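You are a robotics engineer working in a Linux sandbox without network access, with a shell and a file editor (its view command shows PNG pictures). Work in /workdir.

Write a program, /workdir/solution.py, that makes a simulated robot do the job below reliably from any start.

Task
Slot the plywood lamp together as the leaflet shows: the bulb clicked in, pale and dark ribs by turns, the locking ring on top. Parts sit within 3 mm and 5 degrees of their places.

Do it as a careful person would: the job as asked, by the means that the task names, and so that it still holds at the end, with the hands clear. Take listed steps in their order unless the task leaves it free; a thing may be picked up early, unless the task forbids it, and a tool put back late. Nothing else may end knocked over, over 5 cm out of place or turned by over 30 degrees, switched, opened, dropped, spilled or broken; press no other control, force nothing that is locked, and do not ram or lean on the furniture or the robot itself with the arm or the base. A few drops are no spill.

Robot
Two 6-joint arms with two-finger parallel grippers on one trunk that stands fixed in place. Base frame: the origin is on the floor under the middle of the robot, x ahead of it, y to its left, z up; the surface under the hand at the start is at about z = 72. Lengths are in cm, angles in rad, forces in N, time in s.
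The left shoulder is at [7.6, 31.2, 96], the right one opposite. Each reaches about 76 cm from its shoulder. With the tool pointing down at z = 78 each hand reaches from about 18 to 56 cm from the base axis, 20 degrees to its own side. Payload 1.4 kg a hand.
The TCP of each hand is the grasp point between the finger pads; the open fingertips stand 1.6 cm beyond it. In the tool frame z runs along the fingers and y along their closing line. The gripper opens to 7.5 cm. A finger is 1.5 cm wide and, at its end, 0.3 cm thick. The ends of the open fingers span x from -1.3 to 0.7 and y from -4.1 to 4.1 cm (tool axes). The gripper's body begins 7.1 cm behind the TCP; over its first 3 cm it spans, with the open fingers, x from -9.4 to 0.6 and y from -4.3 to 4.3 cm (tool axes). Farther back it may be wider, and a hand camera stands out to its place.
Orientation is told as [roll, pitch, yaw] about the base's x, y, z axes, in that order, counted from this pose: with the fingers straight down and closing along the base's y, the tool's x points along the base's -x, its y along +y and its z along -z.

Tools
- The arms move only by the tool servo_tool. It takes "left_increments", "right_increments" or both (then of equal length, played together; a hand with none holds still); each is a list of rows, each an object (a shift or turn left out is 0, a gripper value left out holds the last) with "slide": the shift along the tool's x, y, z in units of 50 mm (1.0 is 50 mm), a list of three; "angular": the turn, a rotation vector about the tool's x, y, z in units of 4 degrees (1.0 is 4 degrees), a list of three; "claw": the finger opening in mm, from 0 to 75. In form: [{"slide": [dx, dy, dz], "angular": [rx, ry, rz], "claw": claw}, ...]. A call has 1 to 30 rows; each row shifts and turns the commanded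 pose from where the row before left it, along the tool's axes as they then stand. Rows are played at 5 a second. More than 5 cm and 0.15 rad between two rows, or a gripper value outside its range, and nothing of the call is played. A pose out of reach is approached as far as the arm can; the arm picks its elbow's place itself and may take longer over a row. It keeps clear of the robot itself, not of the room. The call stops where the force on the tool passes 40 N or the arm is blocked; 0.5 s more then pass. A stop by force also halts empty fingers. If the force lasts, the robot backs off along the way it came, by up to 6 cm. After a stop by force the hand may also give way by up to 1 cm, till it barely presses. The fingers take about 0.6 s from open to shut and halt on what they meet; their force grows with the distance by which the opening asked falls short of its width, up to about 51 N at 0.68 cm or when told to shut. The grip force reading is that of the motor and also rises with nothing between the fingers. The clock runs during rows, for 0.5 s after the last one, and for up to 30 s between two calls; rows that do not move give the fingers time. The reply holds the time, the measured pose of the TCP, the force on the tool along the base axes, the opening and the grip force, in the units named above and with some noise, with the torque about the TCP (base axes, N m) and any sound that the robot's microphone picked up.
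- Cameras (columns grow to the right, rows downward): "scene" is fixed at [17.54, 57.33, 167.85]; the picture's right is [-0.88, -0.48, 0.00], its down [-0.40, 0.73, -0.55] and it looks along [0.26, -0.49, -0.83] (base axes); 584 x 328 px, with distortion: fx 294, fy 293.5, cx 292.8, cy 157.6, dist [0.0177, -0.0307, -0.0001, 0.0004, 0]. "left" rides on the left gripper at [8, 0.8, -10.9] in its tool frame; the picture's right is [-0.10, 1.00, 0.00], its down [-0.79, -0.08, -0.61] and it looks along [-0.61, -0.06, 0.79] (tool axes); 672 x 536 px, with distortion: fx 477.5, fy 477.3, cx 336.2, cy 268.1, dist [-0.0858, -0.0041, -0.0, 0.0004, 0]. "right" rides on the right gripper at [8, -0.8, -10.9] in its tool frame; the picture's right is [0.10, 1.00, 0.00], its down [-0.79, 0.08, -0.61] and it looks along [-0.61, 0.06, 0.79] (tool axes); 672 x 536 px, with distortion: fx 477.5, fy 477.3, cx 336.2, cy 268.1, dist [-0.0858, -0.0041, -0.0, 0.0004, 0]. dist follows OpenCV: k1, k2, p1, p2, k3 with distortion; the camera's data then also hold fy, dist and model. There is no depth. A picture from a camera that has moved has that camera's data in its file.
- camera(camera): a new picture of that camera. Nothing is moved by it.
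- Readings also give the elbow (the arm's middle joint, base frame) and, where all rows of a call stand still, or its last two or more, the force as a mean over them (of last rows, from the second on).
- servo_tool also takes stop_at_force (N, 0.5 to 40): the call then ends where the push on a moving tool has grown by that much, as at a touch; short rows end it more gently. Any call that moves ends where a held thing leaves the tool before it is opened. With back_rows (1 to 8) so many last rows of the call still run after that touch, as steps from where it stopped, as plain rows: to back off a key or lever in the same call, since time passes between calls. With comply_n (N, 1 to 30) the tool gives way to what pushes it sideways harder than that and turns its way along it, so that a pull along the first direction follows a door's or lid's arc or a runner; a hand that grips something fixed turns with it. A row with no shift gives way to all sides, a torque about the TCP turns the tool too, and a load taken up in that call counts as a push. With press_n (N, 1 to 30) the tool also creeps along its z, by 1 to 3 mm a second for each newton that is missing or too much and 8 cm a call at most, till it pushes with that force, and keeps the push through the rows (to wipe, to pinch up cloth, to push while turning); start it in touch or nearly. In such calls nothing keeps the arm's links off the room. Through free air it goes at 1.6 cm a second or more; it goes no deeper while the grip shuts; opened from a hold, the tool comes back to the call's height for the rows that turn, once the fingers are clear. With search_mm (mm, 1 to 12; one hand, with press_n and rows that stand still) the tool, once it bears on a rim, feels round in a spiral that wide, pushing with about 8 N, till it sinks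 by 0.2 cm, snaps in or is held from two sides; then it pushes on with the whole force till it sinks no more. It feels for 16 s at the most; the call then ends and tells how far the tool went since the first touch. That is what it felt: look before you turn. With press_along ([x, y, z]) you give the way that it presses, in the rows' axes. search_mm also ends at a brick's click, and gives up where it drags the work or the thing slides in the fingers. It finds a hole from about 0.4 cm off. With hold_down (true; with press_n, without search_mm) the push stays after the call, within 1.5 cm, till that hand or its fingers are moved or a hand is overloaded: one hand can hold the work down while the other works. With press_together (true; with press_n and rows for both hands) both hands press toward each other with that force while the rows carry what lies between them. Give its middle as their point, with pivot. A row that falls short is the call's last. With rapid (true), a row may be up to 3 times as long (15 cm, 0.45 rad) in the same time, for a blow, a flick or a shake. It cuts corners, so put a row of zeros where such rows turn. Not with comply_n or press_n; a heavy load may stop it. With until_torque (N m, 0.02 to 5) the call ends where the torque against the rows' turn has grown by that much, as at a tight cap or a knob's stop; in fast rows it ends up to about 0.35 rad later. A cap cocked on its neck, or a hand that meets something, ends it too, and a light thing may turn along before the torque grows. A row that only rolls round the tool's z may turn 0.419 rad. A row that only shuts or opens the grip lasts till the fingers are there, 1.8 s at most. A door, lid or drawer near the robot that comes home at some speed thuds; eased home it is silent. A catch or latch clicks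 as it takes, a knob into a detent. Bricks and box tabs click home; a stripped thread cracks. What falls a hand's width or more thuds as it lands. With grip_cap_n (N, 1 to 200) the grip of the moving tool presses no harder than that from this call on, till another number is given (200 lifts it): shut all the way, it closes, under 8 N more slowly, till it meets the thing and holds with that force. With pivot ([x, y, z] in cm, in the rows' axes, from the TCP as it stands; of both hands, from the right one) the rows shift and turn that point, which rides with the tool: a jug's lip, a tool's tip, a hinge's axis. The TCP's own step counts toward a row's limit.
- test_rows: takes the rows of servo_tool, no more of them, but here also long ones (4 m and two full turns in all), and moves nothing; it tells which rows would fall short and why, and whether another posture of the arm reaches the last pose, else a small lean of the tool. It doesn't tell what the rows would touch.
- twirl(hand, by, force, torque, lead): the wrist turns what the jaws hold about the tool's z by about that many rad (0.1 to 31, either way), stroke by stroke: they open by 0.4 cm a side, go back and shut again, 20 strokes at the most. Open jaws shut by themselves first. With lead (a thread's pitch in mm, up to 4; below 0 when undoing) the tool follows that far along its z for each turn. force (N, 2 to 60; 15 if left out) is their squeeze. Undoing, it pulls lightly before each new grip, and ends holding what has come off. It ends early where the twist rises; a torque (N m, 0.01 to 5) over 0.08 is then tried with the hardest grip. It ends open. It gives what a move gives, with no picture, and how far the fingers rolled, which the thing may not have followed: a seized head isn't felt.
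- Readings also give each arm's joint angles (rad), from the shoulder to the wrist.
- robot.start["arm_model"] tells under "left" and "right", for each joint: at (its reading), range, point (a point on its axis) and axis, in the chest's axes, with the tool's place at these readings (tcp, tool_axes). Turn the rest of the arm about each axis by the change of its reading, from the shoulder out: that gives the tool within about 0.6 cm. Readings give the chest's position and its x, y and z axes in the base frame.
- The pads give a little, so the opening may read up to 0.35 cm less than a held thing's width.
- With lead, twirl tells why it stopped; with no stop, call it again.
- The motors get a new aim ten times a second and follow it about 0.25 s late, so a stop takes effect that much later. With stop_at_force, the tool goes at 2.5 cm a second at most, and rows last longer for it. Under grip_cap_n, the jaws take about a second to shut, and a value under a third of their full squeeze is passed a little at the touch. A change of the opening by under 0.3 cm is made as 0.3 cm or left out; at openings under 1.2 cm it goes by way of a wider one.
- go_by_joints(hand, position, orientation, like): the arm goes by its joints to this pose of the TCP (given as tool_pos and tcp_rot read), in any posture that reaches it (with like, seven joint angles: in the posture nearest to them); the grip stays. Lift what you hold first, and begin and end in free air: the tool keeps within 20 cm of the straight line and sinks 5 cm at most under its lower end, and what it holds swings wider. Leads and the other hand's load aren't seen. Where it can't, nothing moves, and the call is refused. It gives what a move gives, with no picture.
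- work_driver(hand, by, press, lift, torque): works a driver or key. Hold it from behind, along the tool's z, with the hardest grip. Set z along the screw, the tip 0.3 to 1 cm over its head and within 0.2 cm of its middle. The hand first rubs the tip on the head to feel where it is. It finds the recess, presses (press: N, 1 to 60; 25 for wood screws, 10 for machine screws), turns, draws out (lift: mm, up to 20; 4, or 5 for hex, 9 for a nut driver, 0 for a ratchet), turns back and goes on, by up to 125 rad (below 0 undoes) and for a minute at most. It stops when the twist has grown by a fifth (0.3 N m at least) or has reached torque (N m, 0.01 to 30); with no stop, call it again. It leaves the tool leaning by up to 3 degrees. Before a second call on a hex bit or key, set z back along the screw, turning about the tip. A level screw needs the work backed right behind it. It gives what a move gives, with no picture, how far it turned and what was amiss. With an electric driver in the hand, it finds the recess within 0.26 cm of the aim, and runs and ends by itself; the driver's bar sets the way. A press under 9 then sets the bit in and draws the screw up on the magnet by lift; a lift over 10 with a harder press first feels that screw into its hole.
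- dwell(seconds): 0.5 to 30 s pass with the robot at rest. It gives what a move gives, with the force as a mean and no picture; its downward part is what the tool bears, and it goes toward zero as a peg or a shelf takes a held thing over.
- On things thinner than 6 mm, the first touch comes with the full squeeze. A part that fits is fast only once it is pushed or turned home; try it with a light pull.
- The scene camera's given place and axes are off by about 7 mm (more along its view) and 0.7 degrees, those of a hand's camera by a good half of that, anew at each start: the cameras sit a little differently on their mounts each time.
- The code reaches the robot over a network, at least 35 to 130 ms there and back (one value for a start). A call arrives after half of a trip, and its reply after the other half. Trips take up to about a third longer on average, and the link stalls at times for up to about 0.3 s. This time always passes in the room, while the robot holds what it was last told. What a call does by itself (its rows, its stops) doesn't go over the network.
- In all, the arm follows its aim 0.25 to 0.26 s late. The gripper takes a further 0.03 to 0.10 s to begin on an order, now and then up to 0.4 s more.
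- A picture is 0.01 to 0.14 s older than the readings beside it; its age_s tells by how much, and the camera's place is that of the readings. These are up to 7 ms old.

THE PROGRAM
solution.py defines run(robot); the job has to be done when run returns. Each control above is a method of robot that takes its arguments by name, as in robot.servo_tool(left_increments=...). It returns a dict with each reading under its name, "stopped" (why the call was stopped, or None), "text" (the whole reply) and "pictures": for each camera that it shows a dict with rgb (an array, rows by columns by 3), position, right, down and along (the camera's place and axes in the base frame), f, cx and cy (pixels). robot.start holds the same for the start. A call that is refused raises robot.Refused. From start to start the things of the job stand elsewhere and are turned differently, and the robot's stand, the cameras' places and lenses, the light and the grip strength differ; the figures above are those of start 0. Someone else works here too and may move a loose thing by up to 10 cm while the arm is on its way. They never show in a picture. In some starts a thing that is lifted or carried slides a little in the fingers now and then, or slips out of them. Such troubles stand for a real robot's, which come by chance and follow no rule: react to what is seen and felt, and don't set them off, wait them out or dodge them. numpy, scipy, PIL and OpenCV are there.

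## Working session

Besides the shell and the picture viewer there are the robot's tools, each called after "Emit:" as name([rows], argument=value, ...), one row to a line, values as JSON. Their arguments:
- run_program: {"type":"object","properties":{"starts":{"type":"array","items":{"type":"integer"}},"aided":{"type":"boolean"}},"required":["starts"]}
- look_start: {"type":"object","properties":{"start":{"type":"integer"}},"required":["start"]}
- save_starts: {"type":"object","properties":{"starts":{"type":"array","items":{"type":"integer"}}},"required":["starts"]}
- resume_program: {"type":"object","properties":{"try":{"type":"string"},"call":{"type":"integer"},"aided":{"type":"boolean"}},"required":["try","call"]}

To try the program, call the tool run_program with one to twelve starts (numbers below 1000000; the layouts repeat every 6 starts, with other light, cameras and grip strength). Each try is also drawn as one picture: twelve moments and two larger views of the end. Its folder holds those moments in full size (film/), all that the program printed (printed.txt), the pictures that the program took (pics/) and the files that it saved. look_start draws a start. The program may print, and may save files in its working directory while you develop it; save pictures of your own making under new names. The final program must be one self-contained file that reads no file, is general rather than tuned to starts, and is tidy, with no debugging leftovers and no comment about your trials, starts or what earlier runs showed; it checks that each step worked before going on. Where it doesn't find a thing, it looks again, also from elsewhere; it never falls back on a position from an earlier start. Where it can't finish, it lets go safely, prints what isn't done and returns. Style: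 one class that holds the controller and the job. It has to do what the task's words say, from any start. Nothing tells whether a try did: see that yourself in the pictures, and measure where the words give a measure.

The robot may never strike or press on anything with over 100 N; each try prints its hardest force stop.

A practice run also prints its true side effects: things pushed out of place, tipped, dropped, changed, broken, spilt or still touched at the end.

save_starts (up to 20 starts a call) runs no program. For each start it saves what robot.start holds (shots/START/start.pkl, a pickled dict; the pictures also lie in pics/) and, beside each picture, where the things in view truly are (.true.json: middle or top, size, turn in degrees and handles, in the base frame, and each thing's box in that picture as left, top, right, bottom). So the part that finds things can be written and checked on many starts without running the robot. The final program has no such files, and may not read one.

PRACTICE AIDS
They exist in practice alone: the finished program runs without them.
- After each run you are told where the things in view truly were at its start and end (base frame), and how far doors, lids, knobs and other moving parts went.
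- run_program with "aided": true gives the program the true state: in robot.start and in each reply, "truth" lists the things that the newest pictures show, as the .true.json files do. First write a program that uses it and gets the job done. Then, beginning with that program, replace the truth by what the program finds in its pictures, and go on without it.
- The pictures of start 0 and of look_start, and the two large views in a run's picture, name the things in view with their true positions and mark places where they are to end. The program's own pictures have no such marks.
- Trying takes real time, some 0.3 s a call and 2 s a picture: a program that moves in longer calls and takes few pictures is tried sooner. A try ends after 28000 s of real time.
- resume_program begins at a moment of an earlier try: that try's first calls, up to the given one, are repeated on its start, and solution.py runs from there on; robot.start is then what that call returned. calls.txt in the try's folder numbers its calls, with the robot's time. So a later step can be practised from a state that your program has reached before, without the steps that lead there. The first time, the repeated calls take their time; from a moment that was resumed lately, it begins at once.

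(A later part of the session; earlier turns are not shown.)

View /workdir/v/a.png

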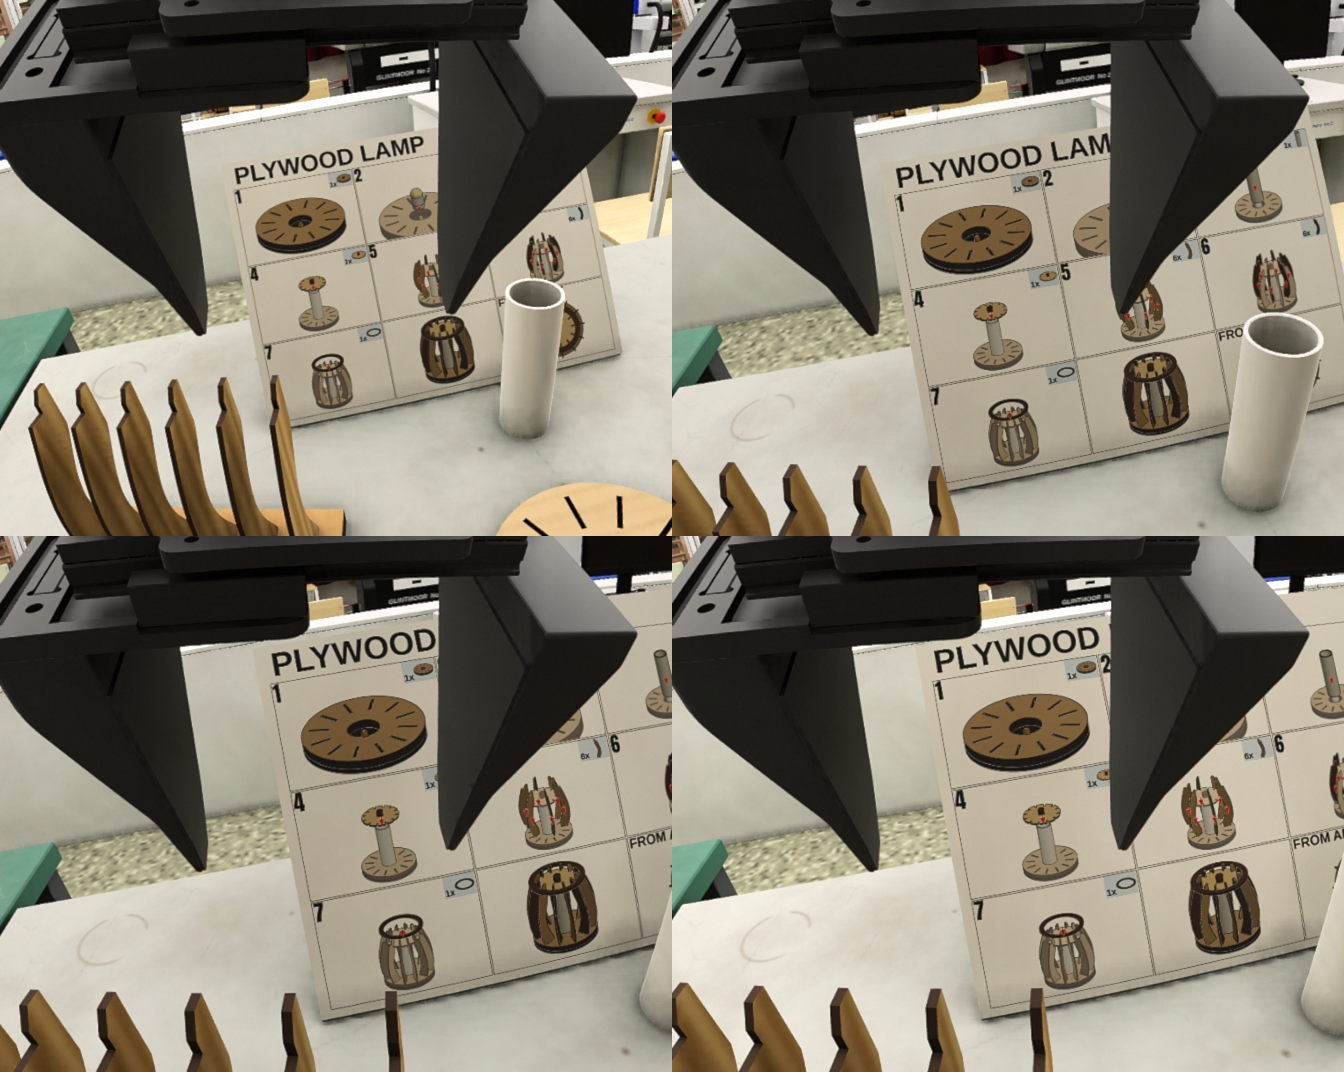

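View /workdir/v/b.png

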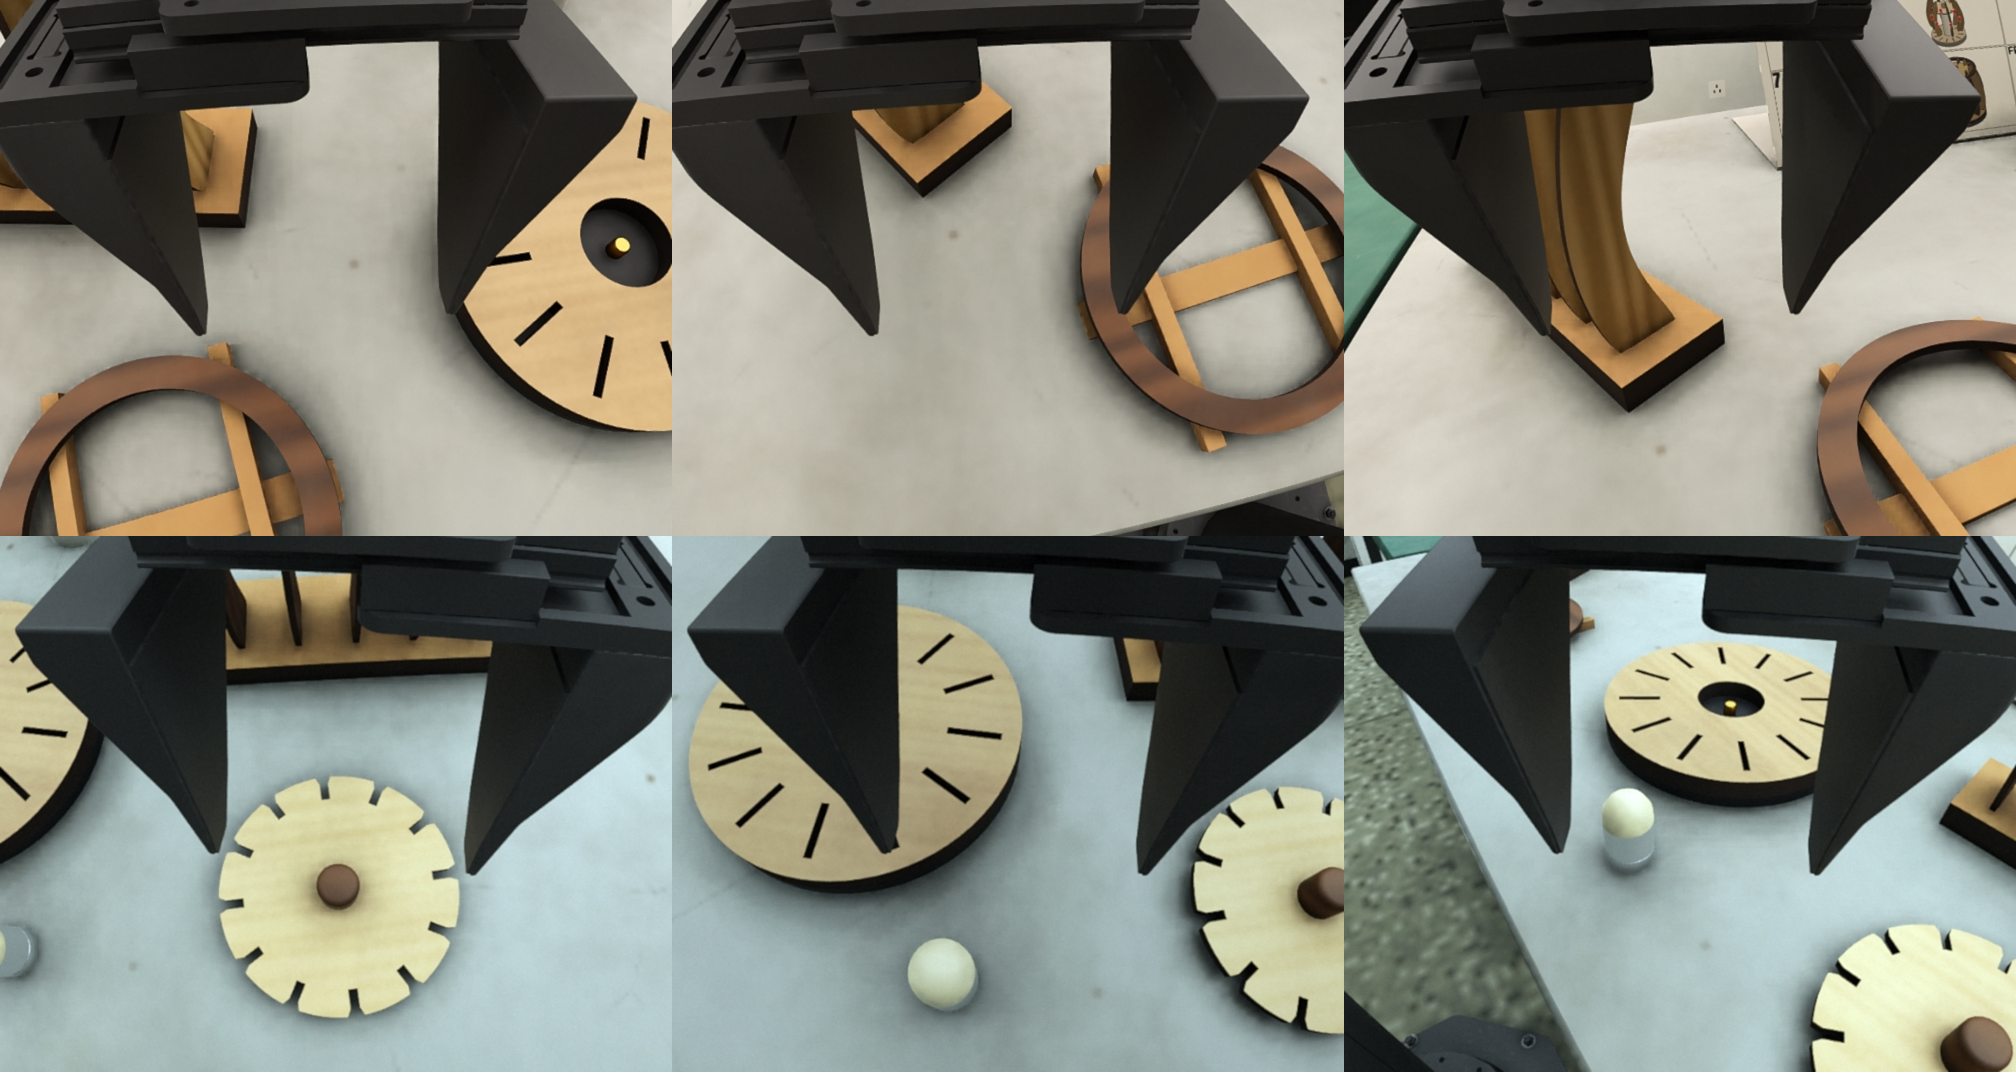

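```bash
mkdir -p /workdir/dev; cd /workdir
cat > dev/kin.py <<'E'
import numpy as np
from scipy.spatial.transform import Rotation as Rot
R0=np.diag([-1.,1,-1])
def rpy(r): return Rot.from_euler('xyz',r).as_matrix()@R0
def rot(v):
    v=np.asarray(v,float); a=np.sqrt(v@v)
    if a<1e-12: return np.eye(3)
    x,y,z=v/a; K=np.array([[0,-z,y],[z,0,-x],[-y,x,0]])
    return np.eye(3)+np.sin(a)*K+(1-np.cos(a))*K@K
def logr(R): return Rot.from_matrix(R).as_rotvec()
def ori(yaw=0,tilt=0,roll=0): return rpy(np.radians([roll,-tilt,yaw]))
J=[0,1,3,4,5,6]
class Arm:
    def __init__(s,start,h):
        m=start['arm_model'][h]
        c=np.array(start['chest position']); A=np.array(start['chest axes']).T
        s.at=np.array(m['at'])[J]; s.lim=np.array(m['range'])[J]
        s.pt=np.array(m['point'])[J]@A.T+c; s.ax=np.array(m['axis'])[J]@A.T
        s.ax/=np.linalg.norm(s.ax,axis=1)[:,None]
        s.tcp=A@np.array(m['tcp'])+c; s.R=A@np.array(m['tool_axes']).T
        u,_,v=np.linalg.svd(s.R); s.R=u@v
    def fk(s,q):
        R=np.eye(3); t=np.zeros(3); P=np.zeros((6,3)); A=np.zeros((6,3))
        for i in range(6):
            P[i]=R@s.pt[i]+t; A[i]=R@s.ax[i]
            Q=rot(A[i]*(q[i]-s.at[i])); t=Q@(t-P[i])+P[i]; R=Q@R
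        p=R@s.tcp+t
        return p,R@s.R,np.vstack([np.cross(A,p-P).T,A.T]),P
    def ik(s,p,R,q=None):
        q=np.array([0,.6,1.3,.9,1.57,0]) if q is None else q.copy()
        for i in range(60):
            a,B,Jm,_=s.fk(q)
            e=np.r_[p-a,20*logr(R@B.T)]
            if e@e<1e-4: break
            Jm=Jm*np.array([1,1,1,20,20,20])[:,None]
            d=np.linalg.solve(Jm.T@Jm+0.5*np.eye(6),Jm.T@e)
            q+=d*min(1,0.4/np.abs(d).max()); q[2]=max(q[2],0.0)
        m=np.minimum(q-s.lim[:,0],s.lim[:,1]-q)
        return q,(m.min() if e@e<1e-2 else -9)
E
cat > /tmp/a.py <<'E'
import sys; sys.path.insert(0,'dev')
from kin import *
import pickle
s=pickle.load(open('shots/0/start.pkl','rb'))
L=Arm(s,'left');Rr=Arm(s,'right')
print(L.fk(np.array([0.405, 0.89, 0.332, 1.466, 1.747, 0.37]))[0],[55-2.18,11.42,103.2])
print(Rr.fk(np.array([0.452, 0.056, 2.34, 0.59, 1.504, -0.419]))[0],[28.11,-20.01,83.99])
# rib grasp in racks
import json
for tilt in (0,10,20,30,40,50,60):
  for z in (84,88,92):
    out=[]
    for i in range(6):
        t=json.load(open(f'shots/{i}/pics/000_scene.true.json'))['things']
        ms=[]
        for th in t:
            if 'rib' in th['name']:
                a=L if 'pale' in th['name'] else Rr
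                ms.append(a.ik(np.array(th['centre'][:2]+[z]),ori(th['yaw']+180,tilt))[1])
        out.append(min(ms))
    print(tilt,z,np.round(out,2))
print('lamp')
for name,a in(('L',L),('R',Rr)):
  for tilt in (0,15,30,45):
    for z in (85,92):
        print(name,tilt,z,' '.join('%5.2f'%a.ik(np.array([43+8*np.cos(np.radians(d)),-3+8*np.sin(np.radians(d)),z]),ori(d-180,tilt))[1] for d in range(30,331,30)))
E
python3 /tmp/a.py
```

```text
[ 52.80684345  11.38088646 103.19344987] [52.82, 11.42, 103.2]
[ 28.11922131 -20.01314636  83.96532067] [28.11, -20.01, 83.99]
0 84 [-9 -9 -9 -9 -9 -9]
0 88 [-9 -9 -9 -9 -9 -9]
0 92 [-9 -9 -9 -9 -9 -9]
10 84 [ 0.32 -9.   -9.    0.49  0.22  0.36]
10 88 [-9.   -9.   -9.    0.34 -9.    0.15]
10 92 [-9.   -9.   -9.    0.14 -9.   -9.  ]
20 84 [ 0.73 -9.    0.37  0.83  0.67  0.75]
20 88 [ 0.59 -9.   -9.    0.69  0.53  0.61]
20 92 [ 0.42 -9.   -9.    0.54  0.35  0.45]
30 84 [1.05 0.6  0.78 1.14 0.99 1.07]
30 88 [0.92 0.4  0.64 1.01 0.86 0.94]
30 92 [ 0.78 -9.    0.46  0.86  0.71  0.8 ]
40 84 [1.08 0.95 1.03 0.99 0.99 0.98]
40 88 [1.15 0.82 0.97 1.06 1.06 1.05]
40 92 [1.1  0.66 0.82 1.16 1.03 1.11]
50 84 [0.89 0.84 0.84 0.8  0.8  0.79]
50 88 [0.94 0.89 0.9  0.86 0.86 0.85]
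50 92 [1.02 0.94 0.98 0.94 0.94 0.93]
60 84 [0.72 0.67 0.68 0.64 0.64 0.63]
60 88 [0.76 0.72 0.73 0.68 0.68 0.67]
60 92 [0.83 0.78 0.79 0.75 0.75 0.74]
lamp
L 0 85  0.10  0.28  0.36  0.40  0.40  0.37  0.30  0.19 -0.29 -9.00 -9.00
L 0 92 -9.00 -0.05  0.08  0.14  0.14  0.10 -0.01 -9.00 -9.00 -9.00 -9.00
L 15 85 -9.00  0.29  0.62  0.80  0.82  0.67  0.38 -9.00 -9.00 -9.00 -9.00
L 15 92 -9.00 -0.02  0.36  0.55  0.57  0.42  0.09 -9.00 -9.00 -9.00 -9.00
L 30 85 -9.00  0.26  0.85  1.14  1.11  0.95  0.41 -9.00 -9.00 -9.00 -9.00
L 30 92 -9.00 -0.06  0.60  0.93  0.96  0.70  0.14 -9.00 -9.00 -9.00 -9.00
L 45 85 -9.00  0.15  0.83  0.86  0.81  0.89  0.39 -9.00 -9.00 -9.00 -9.00
L 45 92 -9.00 -0.18  0.83  1.00  0.96  0.89  0.14 -9.00 -9.00 -9.00 -9.00
R 0 85 -1.18 -0.69 -0.20  0.30  0.45  0.50  0.52  0.51  0.48  0.42  0.00
R 0 92 -1.18 -0.69 -0.20  0.13  0.20  0.25  0.27  0.26  0.23  0.16  0.00
R 15 85 -9.00 -9.00 -9.00  0.20  0.55  0.79  0.90  0.85  0.66  0.37 -0.09
R 15 92 -9.00 -9.00 -9.00 -0.06  0.30  0.54  0.64  0.60  0.41  0.11 -9.00
R 30 85 -9.00 -9.00 -9.00  0.00  0.62  1.07  0.92  1.01  0.82  0.28 -9.00
R 30 92 -9.00 -9.00 -9.00 -9.00  0.37  0.81  1.01  0.92  0.57  0.01 -9.00
R 45 85 -9.00 -9.00 -9.00 -9.00  0.55  0.90  0.64  0.75  0.79  0.11 -9.00
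R 45 92 -9.00 -9.00 -9.00 -9.00  0.40  0.94  0.79  0.90  0.72 -0.17 -9.00
```

```bash
cd /workdir; cat > dev/ctl.py <<'E'
import numpy as np, pickle
from kin import *
np.set_printoptions(precision=2,suppress=True,linewidth=200)
HANDS=('left','right')
class C:
    def __init__(s,robot):
        s.r=robot; s.last=robot.start; s.log=[]
        st=robot.start if 'arm_model' in robot.start else pickle.load(open('/workdir/shots/0/start.pkl','rb'))
        s.arm={h:Arm(st,h) for h in HANDS}
        s.cmd={h:s.pose(h) for h in HANDS}
        s.truth=robot.start.get('truth')
    def pose(s,h): return np.array(s.last[h+'_tool_pos']),rpy(s.last[h+'_tcp_rot'])
    def q(s,h): return np.array(s.last[h+'_joint angles'])[J]
    def rows(s,h,p,R,v=3,w=0.12,claw=None,n=None):
        p0,Ra=s.cmd[h]; p=np.array(p,float)
        rv=logr(Ra.T@R)
        n=n or int(max(1,np.ceil(np.linalg.norm(p-p0)/v),np.ceil(np.linalg.norm(rv)/w)))
        out=[]; q=s.q(h)
        for i in range(n):
            Ri=Ra@rot(rv*i/n)
            q,m=s.arm[h].ik(p0+(p-p0)*(i+1)/n,Ra@rot(rv*(i+1)/n),q)
            if m<0.0: print('!!! unreachable',h,p,i,n,m); return None
            r={'slide':list(Ri.T@(p-p0)/n/5),'angular':list(np.degrees(rv)/n/4)}
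            if claw is not None: r['claw']=claw
            out.append(r)
        return out
    def move(s,h,p,R=None,v=3,w=0.12,claw=None,hold=0,n=None,quiet=False,**k):
        R=s.cmd[h][1] if R is None else R
        rows=s.rows(h,p,R,v,w,claw,n)
        if rows is None: return False
        rows+=[{}]*hold
        for i in range(0,len(rows),30):
            s.last=s.r.servo_tool(**{h+'_increments':rows[i:i+30]},**k)
            if s.last['stopped']: break
        s.cmd[h]=(np.array(p,float),R)
        if not quiet: s.show(h)
        if s.last['stopped']: s.cmd[h]=s.pose(h)
        return True
    def by(s,h,d,**k): return s.move(h,s.cmd[h][0]+d,**k)
    def grip(s,h,claw,**k):
        s.last=s.r.servo_tool(**{h+'_increments':[{'claw':claw}]},**k); s.show(h)
    def extra(s):
        return [l for l in s.last['text'].split('\n') if not l.startswith(('t:','left_','right_','chest')) and 'joints allow' not in l]
    def show(s,h):
        p,R=s.cmd[h]; q,Q=s.pose(h)
        print(h[0],'t',s.last['t'],'cmd',p,'err',q-p,np.degrees(logr(Q@R.T)),'F',s.last[h+'_force'],'w',s.last[h+'_width'],s.last[h+'_gripper_force'],s.last['stopped'] or '',s.extra() or '')
    def snap(s,c,name):
        r=s.r.camera(camera=c); pic=dict(r['pictures'][c]); pic.update(name=name,cam=c,truth=r.get('truth'),last={k:v for k,v in s.last.items() if k not in('pictures','truth')})
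        s.log.append(pic); pickle.dump(pic,open(name+'.pkl','wb'))
        return pic
    def thing(s,name,k=0):
        t=s.truth['things'] if isinstance(s.truth,dict) else s.truth
        return [x for x in t if x['name']==name][k]
    def view(s,h,target,yaw,tilt,dist,ang=25):
        R=ori(yaw,tilt); a=np.radians(ang)
        cam=np.array(target)-dist*R@np.array([-np.sin(a),0,np.cos(a)])
        return cam-R@np.array([8,0,-10.9]),R
E
cat > solution.py <<'E'
import sys; sys.path.insert(0,'/workdir/dev')
from ctl import *
def run(robot):
    c=C(robot); print(c.truth.keys() if isinstance(c.truth,dict) else type(c.truth))
    h='left'
    c.move(h,[30,30,98],ori(-20,10))
    for i in range(3): c.by(h,[0,0,0])
    for i in range(10): c.by(h,[0,0.05,0])
    for i in range(10): c.by(h,[0,-0.05,0])
    for i in range(8): c.by(h,[0.05,0,0])
    for i in range(8): c.by(h,[0,0,-0.05])
    c.move(h,[33,22,92],ori(-20,-10)); c.snap(h,'ring1')
    c.move(h,[30,20,84],ori(-20,20)); c.snap(h,'ring2')
    c.move(h,[36,8,92],ori(-40,0)); c.snap(h,'foot1')
    c.move(h,*c.view(h,[43.8,-4.6,74.4],-40,-15,22)); c.snap(h,'foot2')
    c.move(h,*c.view(h,[43.8,-4.6,74.4],-40,20,22)); c.snap(h,'foot3')
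    c.move(h,[42,0,84],ori(30,45)); c.snap(h,'rib1')
    c.move(h,[44,2,84],ori(30,60)); c.snap(h,'rib2')
    c.move(h,[44,2,98],ori(0,40))
    c.move(h,[58,6,98],ori(-10,65)); c.snap(h,'leaf1')
    c.move(h,[62,8,96],ori(-10,65)); c.snap(h,'leaf2')
    c.move(h,[60,2,100],ori(-25,65)); c.snap(h,'leaf3')
    c.move(h,[40,20,100],ori(0,20))
    c.move(h,[30,45,98],ori(0,0))
    for w in (75,55,35,15,0):
        c.grip(h,w); c.snap(h,'Lf%d'%w)
    h='right'
    c.move(h,[26,-25,90],ori(50,0))
    c.move(h,[30,-18,80],ori(50,35)); c.snap(h,'bulb1')
    c.move(h,[32,-24,82],ori(-40,45)); c.snap(h,'wheel1')
    c.move(h,[32,-24,90],ori(0,20))
    c.move(h,[36,-30,82],ori(0,-15)); c.snap(h,'wheel2')
    c.move(h,[36,-20,95],ori(20,20))
    c.move(h,[48,-12,90],ori(25,50)); c.snap(h,'tube1')
    c.move(h,[30,-40,98],ori(0,10))
    for w in (75,55,35,15,0):
        c.grip(h,w); c.snap(h,'Rf%d'%w)
E
cat > dev/mont.py <<'E'
import sys,pickle,cv2,numpy as np,glob
d=sorted(glob.glob('/workdir/runs/'+sys.argv[1]+'*'))[-1]; cols=int(sys.argv[2]); sc=float(sys.argv[3])
ims=[]
for n in sys.argv[4:]:
    p=pickle.load(open(f'{d}/{n}.pkl','rb')); im=p['rgb'][...,::-1]
    if im.shape[0]==536: im=cv2.rotate(im,cv2.ROTATE_180)
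    else: im=cv2.copyMakeBorder(im,0,536-328,0,672-584,0)
    im=cv2.resize(im,None,fx=sc,fy=sc,interpolation=cv2.INTER_CUBIC if sc>1 else cv2.INTER_AREA); cv2.putText(im,n,(5,20),0,0.6,(0,255,255),2); ims.append(im)
while len(ims)%cols: ims.append(ims[0]*0)
cv2.imwrite('/workdir/v/a.png',np.vstack([np.hstack(ims[i:i+cols]) for i in range(0,len(ims),cols)]))
E
```

```text
(no output)
```

Emit:
run_program(starts=[0], aided=true)

```text
start 0: the program ran to its end; ended at 83 s after 94 calls; force stops 0; side effects: none; picture: runs/003_start0/film.png
truly, at the start (base frame, cm): lamp foot middle [43.8, -4.6, 73.2], turned -92.0 degrees; diffuser tube middle [62.9, -6.5, 80.0], turned -101.0 degrees; notched wheel middle [36.1, -30.0, 73.7], turned -76.0 degrees; pale rib middle [56.8, 34.2, 81.9], turned 167.0 degrees; pale rib middle [56.0, 30.7, 81.9], turned 167.0 degrees; pale rib middle [55.1, 27.2, 81.9], turned 167.0 degrees; pale rib middle [54.3, 23.7, 81.9], turned 167.0 degrees; pale rib middle [53.5, 20.2, 81.9], turned 167.0 degrees; pale rib middle [52.7, 16.7, 81.9], turned 167.0 degrees; dark rib middle [51.6, -22.4, 81.9], turned -172.0 degrees; dark rib middle [52.1, -25.9, 81.9], turned -172.0 degrees; dark rib middle [52.7, -29.5, 81.9], turned -172.0 degrees; dark rib middle [53.2, -33.1, 81.9], turned -172.0 degrees; dark rib middle [53.7, -36.6, 81.9], turned -172.0 degrees; dark rib middle [54.2, -40.2, 81.9], turned -172.0 degrees; locking ring middle [34.5, 20.8, 73.3], turned -83.0 degrees
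truly, at the end (base frame, cm): lamp foot middle [43.8, -4.6, 73.2], turned -92.0 degrees; diffuser tube middle [62.9, -6.5, 80.0], turned -101.0 degrees; notched wheel middle [36.1, -30.0, 73.7], turned -76.0 degrees; pale rib middle [56.8, 34.2, 81.9], turned 167.0 degrees; pale rib middle [56.0, 30.7, 81.9], turned 167.0 degrees; pale rib middle [55.1, 27.2, 81.9], turned 167.0 degrees; pale rib middle [54.3, 23.7, 81.9], turned 167.0 degrees; pale rib middle [53.5, 20.2, 81.9], turned 167.0 degrees; pale rib middle [52.7, 16.7, 81.9], turned 167.0 degrees; dark rib middle [51.6, -22.4, 81.9], turned -172.0 degrees; dark rib middle [52.1, -25.9, 81.9], turned -172.0 degrees; dark rib middle [52.7, -29.5, 81.9], turned -172.0 degrees; dark rib middle [53.2, -33.1, 81.9], turned -172.0 degrees; dark rib middle [53.7, -36.6, 81.9], turned -172.0 degrees; dark rib middle [54.2, -40.2, 81.9], turned -172.0 degrees; locking ring middle [34.5, 20.8, 73.3], turned -83.0 degrees
 [1.4, -1.5, 1.4] w 7.51 0.0  
l t 49.4 cmd [62.  8. 96.] err [-0.35  0.03  0.24] [-0.07  0.33  0.12] F [-4.9, 2.8, -0.1] w 7.51 0.0  
l t 50.7 cmd [ 60.   2. 100.] err [ 0.11  0.21 -0.47] [0.   0.53 0.35] F [-3.2, 2.0, -2.5] w 7.51 0.0  
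l t 53.2 cmd [ 40.  20. 100.] err [ 0.03 -0.18  0.03] [ 0.27 -0.05 -0.47] F [4.5, -1.9, 1.3] w 7.51 0.2  
l t 55.6 cmd [30. 45. 98.] err [-0.02 -0.05  0.22] [-0.11 -0.29  0.17] F [-1.3, -1.4, -0.7] w 7.51 0.0  
l t 56.4 cmd [30. 45. 98.] err [ 0.01 -0.05  0.22] [ 0.   -0.4   0.29] F [-1.0, 0.0, -0.7] w 7.51 0.0  
l t 57.5 cmd [30. 45. 98.] err [-0.05 -0.06  0.23] [-0.11 -0.23 -0.11] F [0.1, -2.3, -0.6] w 5.51 0.0  
l t 58.7 cmd [30. 45. 98.] err [-0.03 -0.04  0.23] [-0.11 -0.29 -0.11] F [0.4, 0.3, -0.1] w 3.49 0.0  
l t 59.8 cmd [30. 45. 98.] err [-0.03 -0.04  0.23] [-0.11 -0.29 -0.11] F [-1.1, -0.8, -0.5] w 1.49 0.1  
l t 60.9 cmd [30. 45. 98.] err [-0.05 -0.04  0.22] [-0.11 -0.29 -0.11] F [0.8, 0.1, 1.0] w 0.0 39.8  
r t 63.2 cmd [ 26. -25.  90.] err [ 0.15 -0.03  0.22] [0.16 0.01 0.02] F [-0.4, 0.0, 0.8] w 7.51 0.0  
r t 65.0 cmd [ 30. -18.  80.] err [ 0.24 -0.19  0.18] [-0.35 -0.44 -0.09] F [-0.4, 0.7, 2.1] w 7.51 0.1  
r t 66.7 cmd [ 32. -24.  82.] err [-1.35  4.24 -1.48] [-0.63  8.26 63.82] F [2.3, -0.3, 0.4] w 7.51 0.1  ["right hand out of reach, approached as far as the arm can: row 5 (row 5: the arm would meet the robot's body; short by 0.4 cm and 0.105 rad)"]
r t 68.8 cmd [ 32. -24.  90.] err [-0.62  4.85 -1.56] [-0.97  7.39 63.29] F [-2.6, 0.0, -1.6] w 7.51 0.0  
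r t 70.6 cmd [ 36. -30.  82.] err [ 1.69 11.   -2.22] [-0.48  7.29 63.64] F [-4.1, -2.6, 0.0] w 7.51 0.1  
r t 72.6 cmd [ 36. -20.  95.] err [-5.43  6.74 -1.82] [-0.86  7.45 63.3 ] F [2.3, -0.1, -0.6] w 7.51 0.1  
r t 74.4 cmd [ 48. -12.  90.] err [-20.25  12.33  -2.42] [-1.09  7.56 63.37] F [-0.4, 0.1, 1.5] w 7.51 0.1  
r t 77.5 cmd [ 30. -40.  98.] err [15.74 12.95 -2.2 ] [-0.79  7.21 63.76] F [-6.5, 0.3, -2.8] w 7.51 0.1  
r t 78.3 cmd [ 30. -40.  98.] err [15.8  13.   -2.19] [-0.88  7.01 63.75] F [-2.1, -0.1, 0.0] w 7.51 0.0  
r t 79.4 cmd [ 30. -40.  98.] err [15.75 12.94 -2.18] [-0.65  7.44 63.67] F [-1.3, -0.2, -0.9] w 5.51 0.0  
r t 80.6 cmd [ 30. -40.  98.] err [15.74 12.95 -2.19] [-0.65  7.44 63.67] F [-1.6, 1.2, -0.7] w 3.49 0.1  
r t 81.8 cmd [ 30. -40.  98.] err [15.73 12.94 -2.19] [-0.65  7.44 63.67] F [-2.4, 0.0, -0.8] w 1.49 0.0  
r t 82.9 cmd [ 30. -40.  98.] err [15.73 12.94 -2.19] [-0.68  7.49 63.72] F [-1.4, 0.2, -1.1] w 0.0 39.2
```

```bash
cd /workdir; d=$(ls -d runs/* | tail -1); echo $d; head -48 $d/printed.txt | cut -c1-130; grep '!!!' $d/printed.txt; python3 dev/mont.py 003 3 1 leaf1 leaf2 leaf3 rib1 rib2 tube1
```

```text
runs/003_start0
<class 'list'>
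l t 2.2 cmd [30. 30. 98.] err [0.07 0.03 0.09] [-0.03 -0.08 -0.11] F [1.1, 0.6, -1.2] w 7.51 0.2  
l t 3.0 cmd [30. 30. 98.] err [ 0.07 -0.02  0.06] [-0.1   0.07 -0.19] F [0.0, 0.2, 0.8] w 7.51 0.1  
l t 3.8 cmd [30. 30. 98.] err [ 0.07 -0.02  0.06] [-0.1   0.07 -0.19] F [-0.4, 0.4, -0.4] w 7.51 0.1  
l t 4.6 cmd [30. 30. 98.] err [ 0.07 -0.02  0.06] [-0.1   0.07 -0.19] F [1.7, 0.4, -0.2] w 7.51 0.0  
l t 5.4 cmd [30.   30.05 98.  ] err [0.06 0.02 0.07] [-0.13 -0.04 -0.02] F [2.7, -0.7, 1.3] w 7.51 0.1  
l t 6.2 cmd [30.  30.1 98. ] err [ 0.07 -0.07  0.06] [-0.1   0.07 -0.13] F [0.5, -0.9, 1.0] w 7.51 0.0  
l t 7.0 cmd [30.   30.15 98.  ] err [ 0.04 -0.03  0.06] [-0.12  0.01 -0.02] F [0.8, -0.7, 0.8] w 7.51 0.1  
l t 7.8 cmd [30.  30.2 98. ] err [ 0.05 -0.07  0.05] [-0.12  0.01 -0.07] F [0.3, -1.1, 0.7] w 7.51 0.0  
l t 8.6 cmd [30.   30.25 98.  ] err [ 0.05 -0.01  0.03] [-0.01 -0.03  0.  ] F [0.3, 0.3, 0.6] w 7.51 0.1  
l t 9.4 cmd [30.  30.3 98. ] err [-0.12  0.04 -0.11] [-0.04  0.23 -0.02] F [-2.8, -1.4, -1.6] w 7.51 0.1  
l t 10.2 cmd [30.   30.35 98.  ] err [-0.13 -0.02 -0.11] [-0.04  0.23 -0.02] F [-0.2, -0.3, -0.3] w 7.51 0.1  
l t 11.0 cmd [30.  30.4 98. ] err [-0.13 -0.07 -0.11] [-0.04  0.23 -0.02] F [0.4, 0.2, 0.2] w 7.51 0.1  
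l t 11.8 cmd [30.   30.45 98.  ] err [-0.12  0.02 -0.1 ] [ 0.07  0.19 -0.05] F [0.1, 0.0, -0.3] w 7.51 0.0  
l t 12.6 cmd [30.  30.5 98. ] err [-0.11 -0.03 -0.1 ] [ 0.07  0.19 -0.05] F [-0.5, -0.6, -0.2] w 7.51 0.1  
l t 13.4 cmd [30.   30.45 98.  ] err [-0.12  0.01 -0.1 ] [ 0.07  0.19 -0.05] F [0.3, -0.6, -0.1] w 7.51 0.0  
l t 14.2 cmd [30.  30.4 98. ] err [-0.11  0.03 -0.11] [ 0.07  0.19 -0.05] F [-1.0, -0.2, -0.2] w 7.51 0.2  
l t 15.0 cmd [30.   30.35 98.  ] err [-0.11  0.06 -0.14] [ 0.07  0.19 -0.17] F [-0.1, 0.1, -0.1] w 7.51 0.1  
l t 15.8 cmd [30.  30.3 98. ] err [-0.11  0.11 -0.14] [ 0.07  0.19 -0.17] F [-0.3, 0.0, -0.4] w 7.51 0.1  
l t 16.6 cmd [30.   30.25 98.  ] err [-0.12  0.05 -0.11] [ 0.07  0.19 -0.17] F [0.0, 1.8, 0.2] w 7.51 0.2  
l t 17.4 cmd [30.  30.2 98. ] err [-0.12  0.1  -0.11] [-0.04  0.23 -0.19] F [0.5, 0.4, 0.0] w 7.51 0.1  
l t 18.2 cmd [30.   30.15 98.  ] err [-0.12  0.15 -0.11] [-0.04  0.23 -0.19] F [-0.3, 0.6, -0.5] w 7.51 0.2  
l t 19.0 cmd [30.  30.1 98. ] err [-0.12  0.18 -0.11] [-0.04  0.23 -0.07] F [-1.5, -0.9, -2.2] w 7.51 0.0  
l t 19.8 cmd [30.   30.05 98.  ] err [-0.13  0.17 -0.09] [-0.04  0.23 -0.19] F [0.1, 0.6, 0.1] w 7.51 0.1  
l t 20.6 cmd [30. 30. 98.] err [-0.13  0.14 -0.1 ] [-0.04  0.23 -0.19] F [-0.1, 1.1, 0.0] w 7.51 0.0  
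l t 21.4 cmd [30.05 30.   98.  ] err [-0.16  0.15 -0.11] [-0.04  0.23 -0.19] F [-2.9, 0.1, -1.3] w 7.51 0.1  
l t 22.2 cmd [30.1 30.  98. ] err [-0.14  0.14 -0.08] [-0.04  0.23 -0.19] F [-1.4, -0.4, -0.4] w 7.51 0.0  
l t 23.1 cmd [30.15 30.   98.  ] err [-0.19  0.14 -0.08] [-0.04  0.23 -0.19] F [-0.3, 0.2, -1.0] w 7.51 0.0  
l t 23.9 cmd [30.2 30.  98. ] err [-0.24  0.14 -0.08] [-0.04  0.23 -0.19] F [-0.2, 0.5, 0.4] w 7.51 0.1  
l t 24.6 cmd [30.25 30.   98.  ] err [-0.19  0.14 -0.03] [ 0.03  0.08 -0.17] F [-1.4, 0.6, 0.8] w 7.51 0.1  
l t 25.4 cmd [30.3 30.  98. ] err [-0.24  0.14 -0.03] [ 0.03  0.08 -0.17] F [-1.6, 0.1, -1.0] w 7.51 0.0  
l t 26.2 cmd [30.35 30.   98.  ] err [-0.22  0.14 -0.08] [-0.04  0.23 -0.19] F [-1.0, 0.0, -1.1] w 7.51 0.0  
l t 27.0 cmd [30.4 30.  98. ] err [-0.15  0.1  -0.02] [ 0.03  0.08 -0.17] F [-0.7, 0.8, -0.2] w 7.51 0.0  
l t 27.8 cmd [30.4  30.   97.95] err [-0.15  0.1   0.03] [ 0.03  0.08 -0.17] F [-0.3, 0.0, -1.1] w 7.51 0.1  
l t 28.6 cmd [30.4 30.  97.9] err [-0.15  0.05  0.07] [-0.08  0.12 -0.19] F [-1.0, 0.4, -0.5] w 7.51 0.1  
l t 29.4 cmd [30.4  30.   97.85] err [-0.08  0.07  0.09] [-0.03 -0.08 -0.23] F [0.4, 0.5, 0.7] w 7.51 0.1  
l t 30.3 cmd [30.4 30.  97.8] err [-0.08  0.08  0.15] [-0.03 -0.08 -0.23] F [-0.4, 0.8, 0.4] w 7.51 0.0  
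l t 31.1 cmd [30.4  30.   97.75] err [-0.04  0.06  0.14] [-0.07 -0.19 -0.23] F [0.3, 0.3, 0.4] w 7.51 0.0  
l t 31.9 cmd [30.4 30.  97.7] err [-0.13  0.06  0.03] [-0.08  0.12 -0.25] F [1.0, -0.4, 0.9] w 7.51 0.0  
l t 32.6 cmd [30.4  30.   97.65] err [-0.11  0.04  0.07] [ 0.01  0.03 -0.23] F [1.1, 1.2, 0.1] w 7.51 0.1  
l t 33.5 cmd [30.4 30.  97.6] err [-0.11  0.04  0.12] [ 0.01  0.03 -0.23] F [0.3, 0.4, 0.2] w 7.51 0.1  
l t 34.8 cmd [33. 22. 92.] err [ 0.13  0.05 -0.14] [-0.31 -0.53 -0.09] F [-2.8, 1.6, 0.2] w 7.51 0.0  
l t 36.8 cmd [30. 20. 84.] err [-0.03 -0.04 -0.04] [-0.15  0.37 -0.38] F [3.2, -1.5, -1.1] w 7.51 0.1  
l t 38.7 cmd [36.  8. 92.] err [-0.03  0.18  0.02] [-0.01 -0.81  0.18] F [-3.5, 2.4, -1.2] w 7.51 0.1  
!!! unreachable left [44.63 -5.3  83.47] 2 7 -0.07995650369788065
l t 40.5 cmd [40.5  -1.83 82.45] err [-0.02  0.06  0.33] [-0.31 -0.11 -0.28] F [-2.0, 3.5, 0.7] w 7.51 0.0  
l t 43.5 cmd [42.  0. 84.] err [-0.06  0.08  0.15] [-0.59 -0.12 -0.08] F [0.5, -0.2, -0.4] w 7.51 0.0  
l t 44.8 cmd [44.  2. 84.] err [0.   0.09 0.04] [-0.56  0.15  0.3 ] F [1.3, -2.5, -0.5] w 7.51 0.0  
!!! unreachable left [44.63 -5.3  83.47] 2 7 -0.07995650369788065
```

View /workdir/v/a.png

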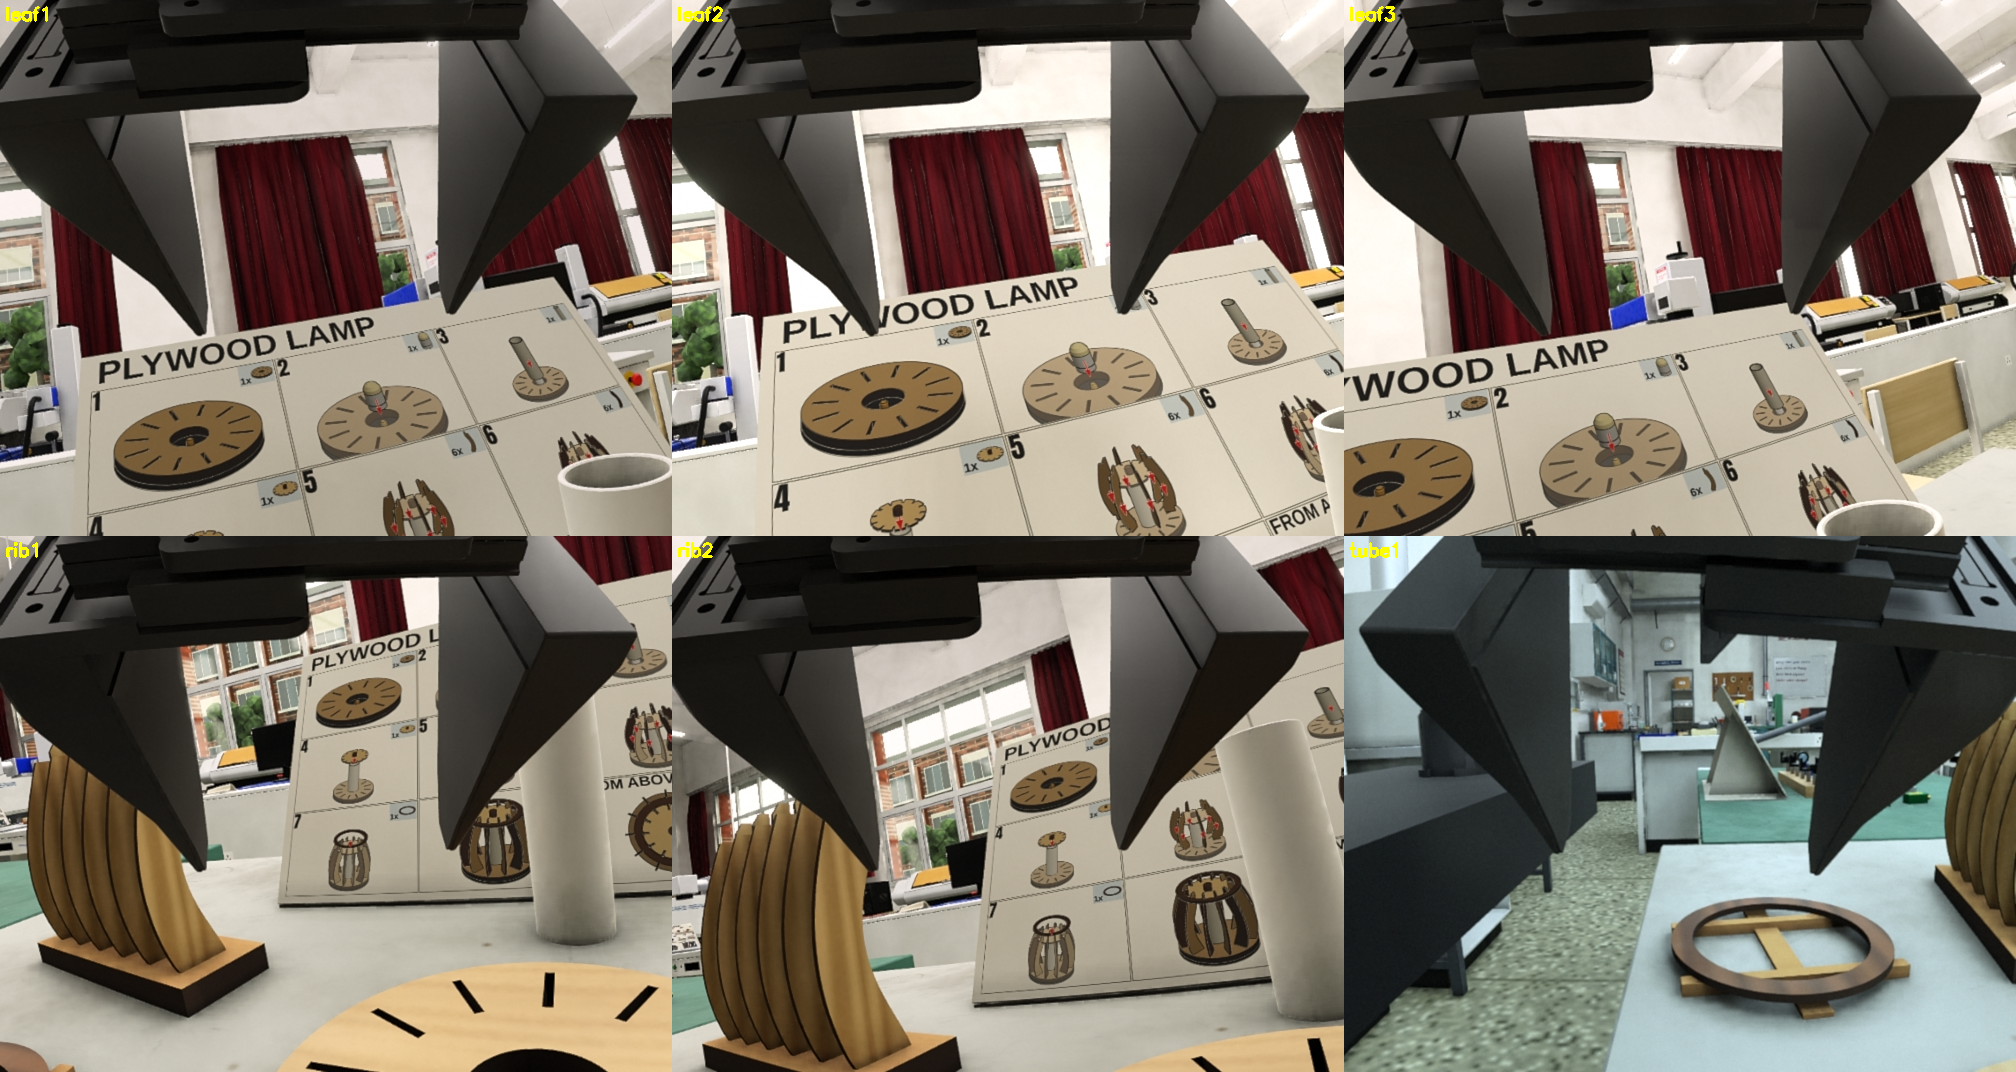

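```bash
cd /workdir; python3 dev/mont.py 003 3 1 Lf75 Lf35 Lf0 foot3 bulb1 ring2
```

```text
(no output)
```

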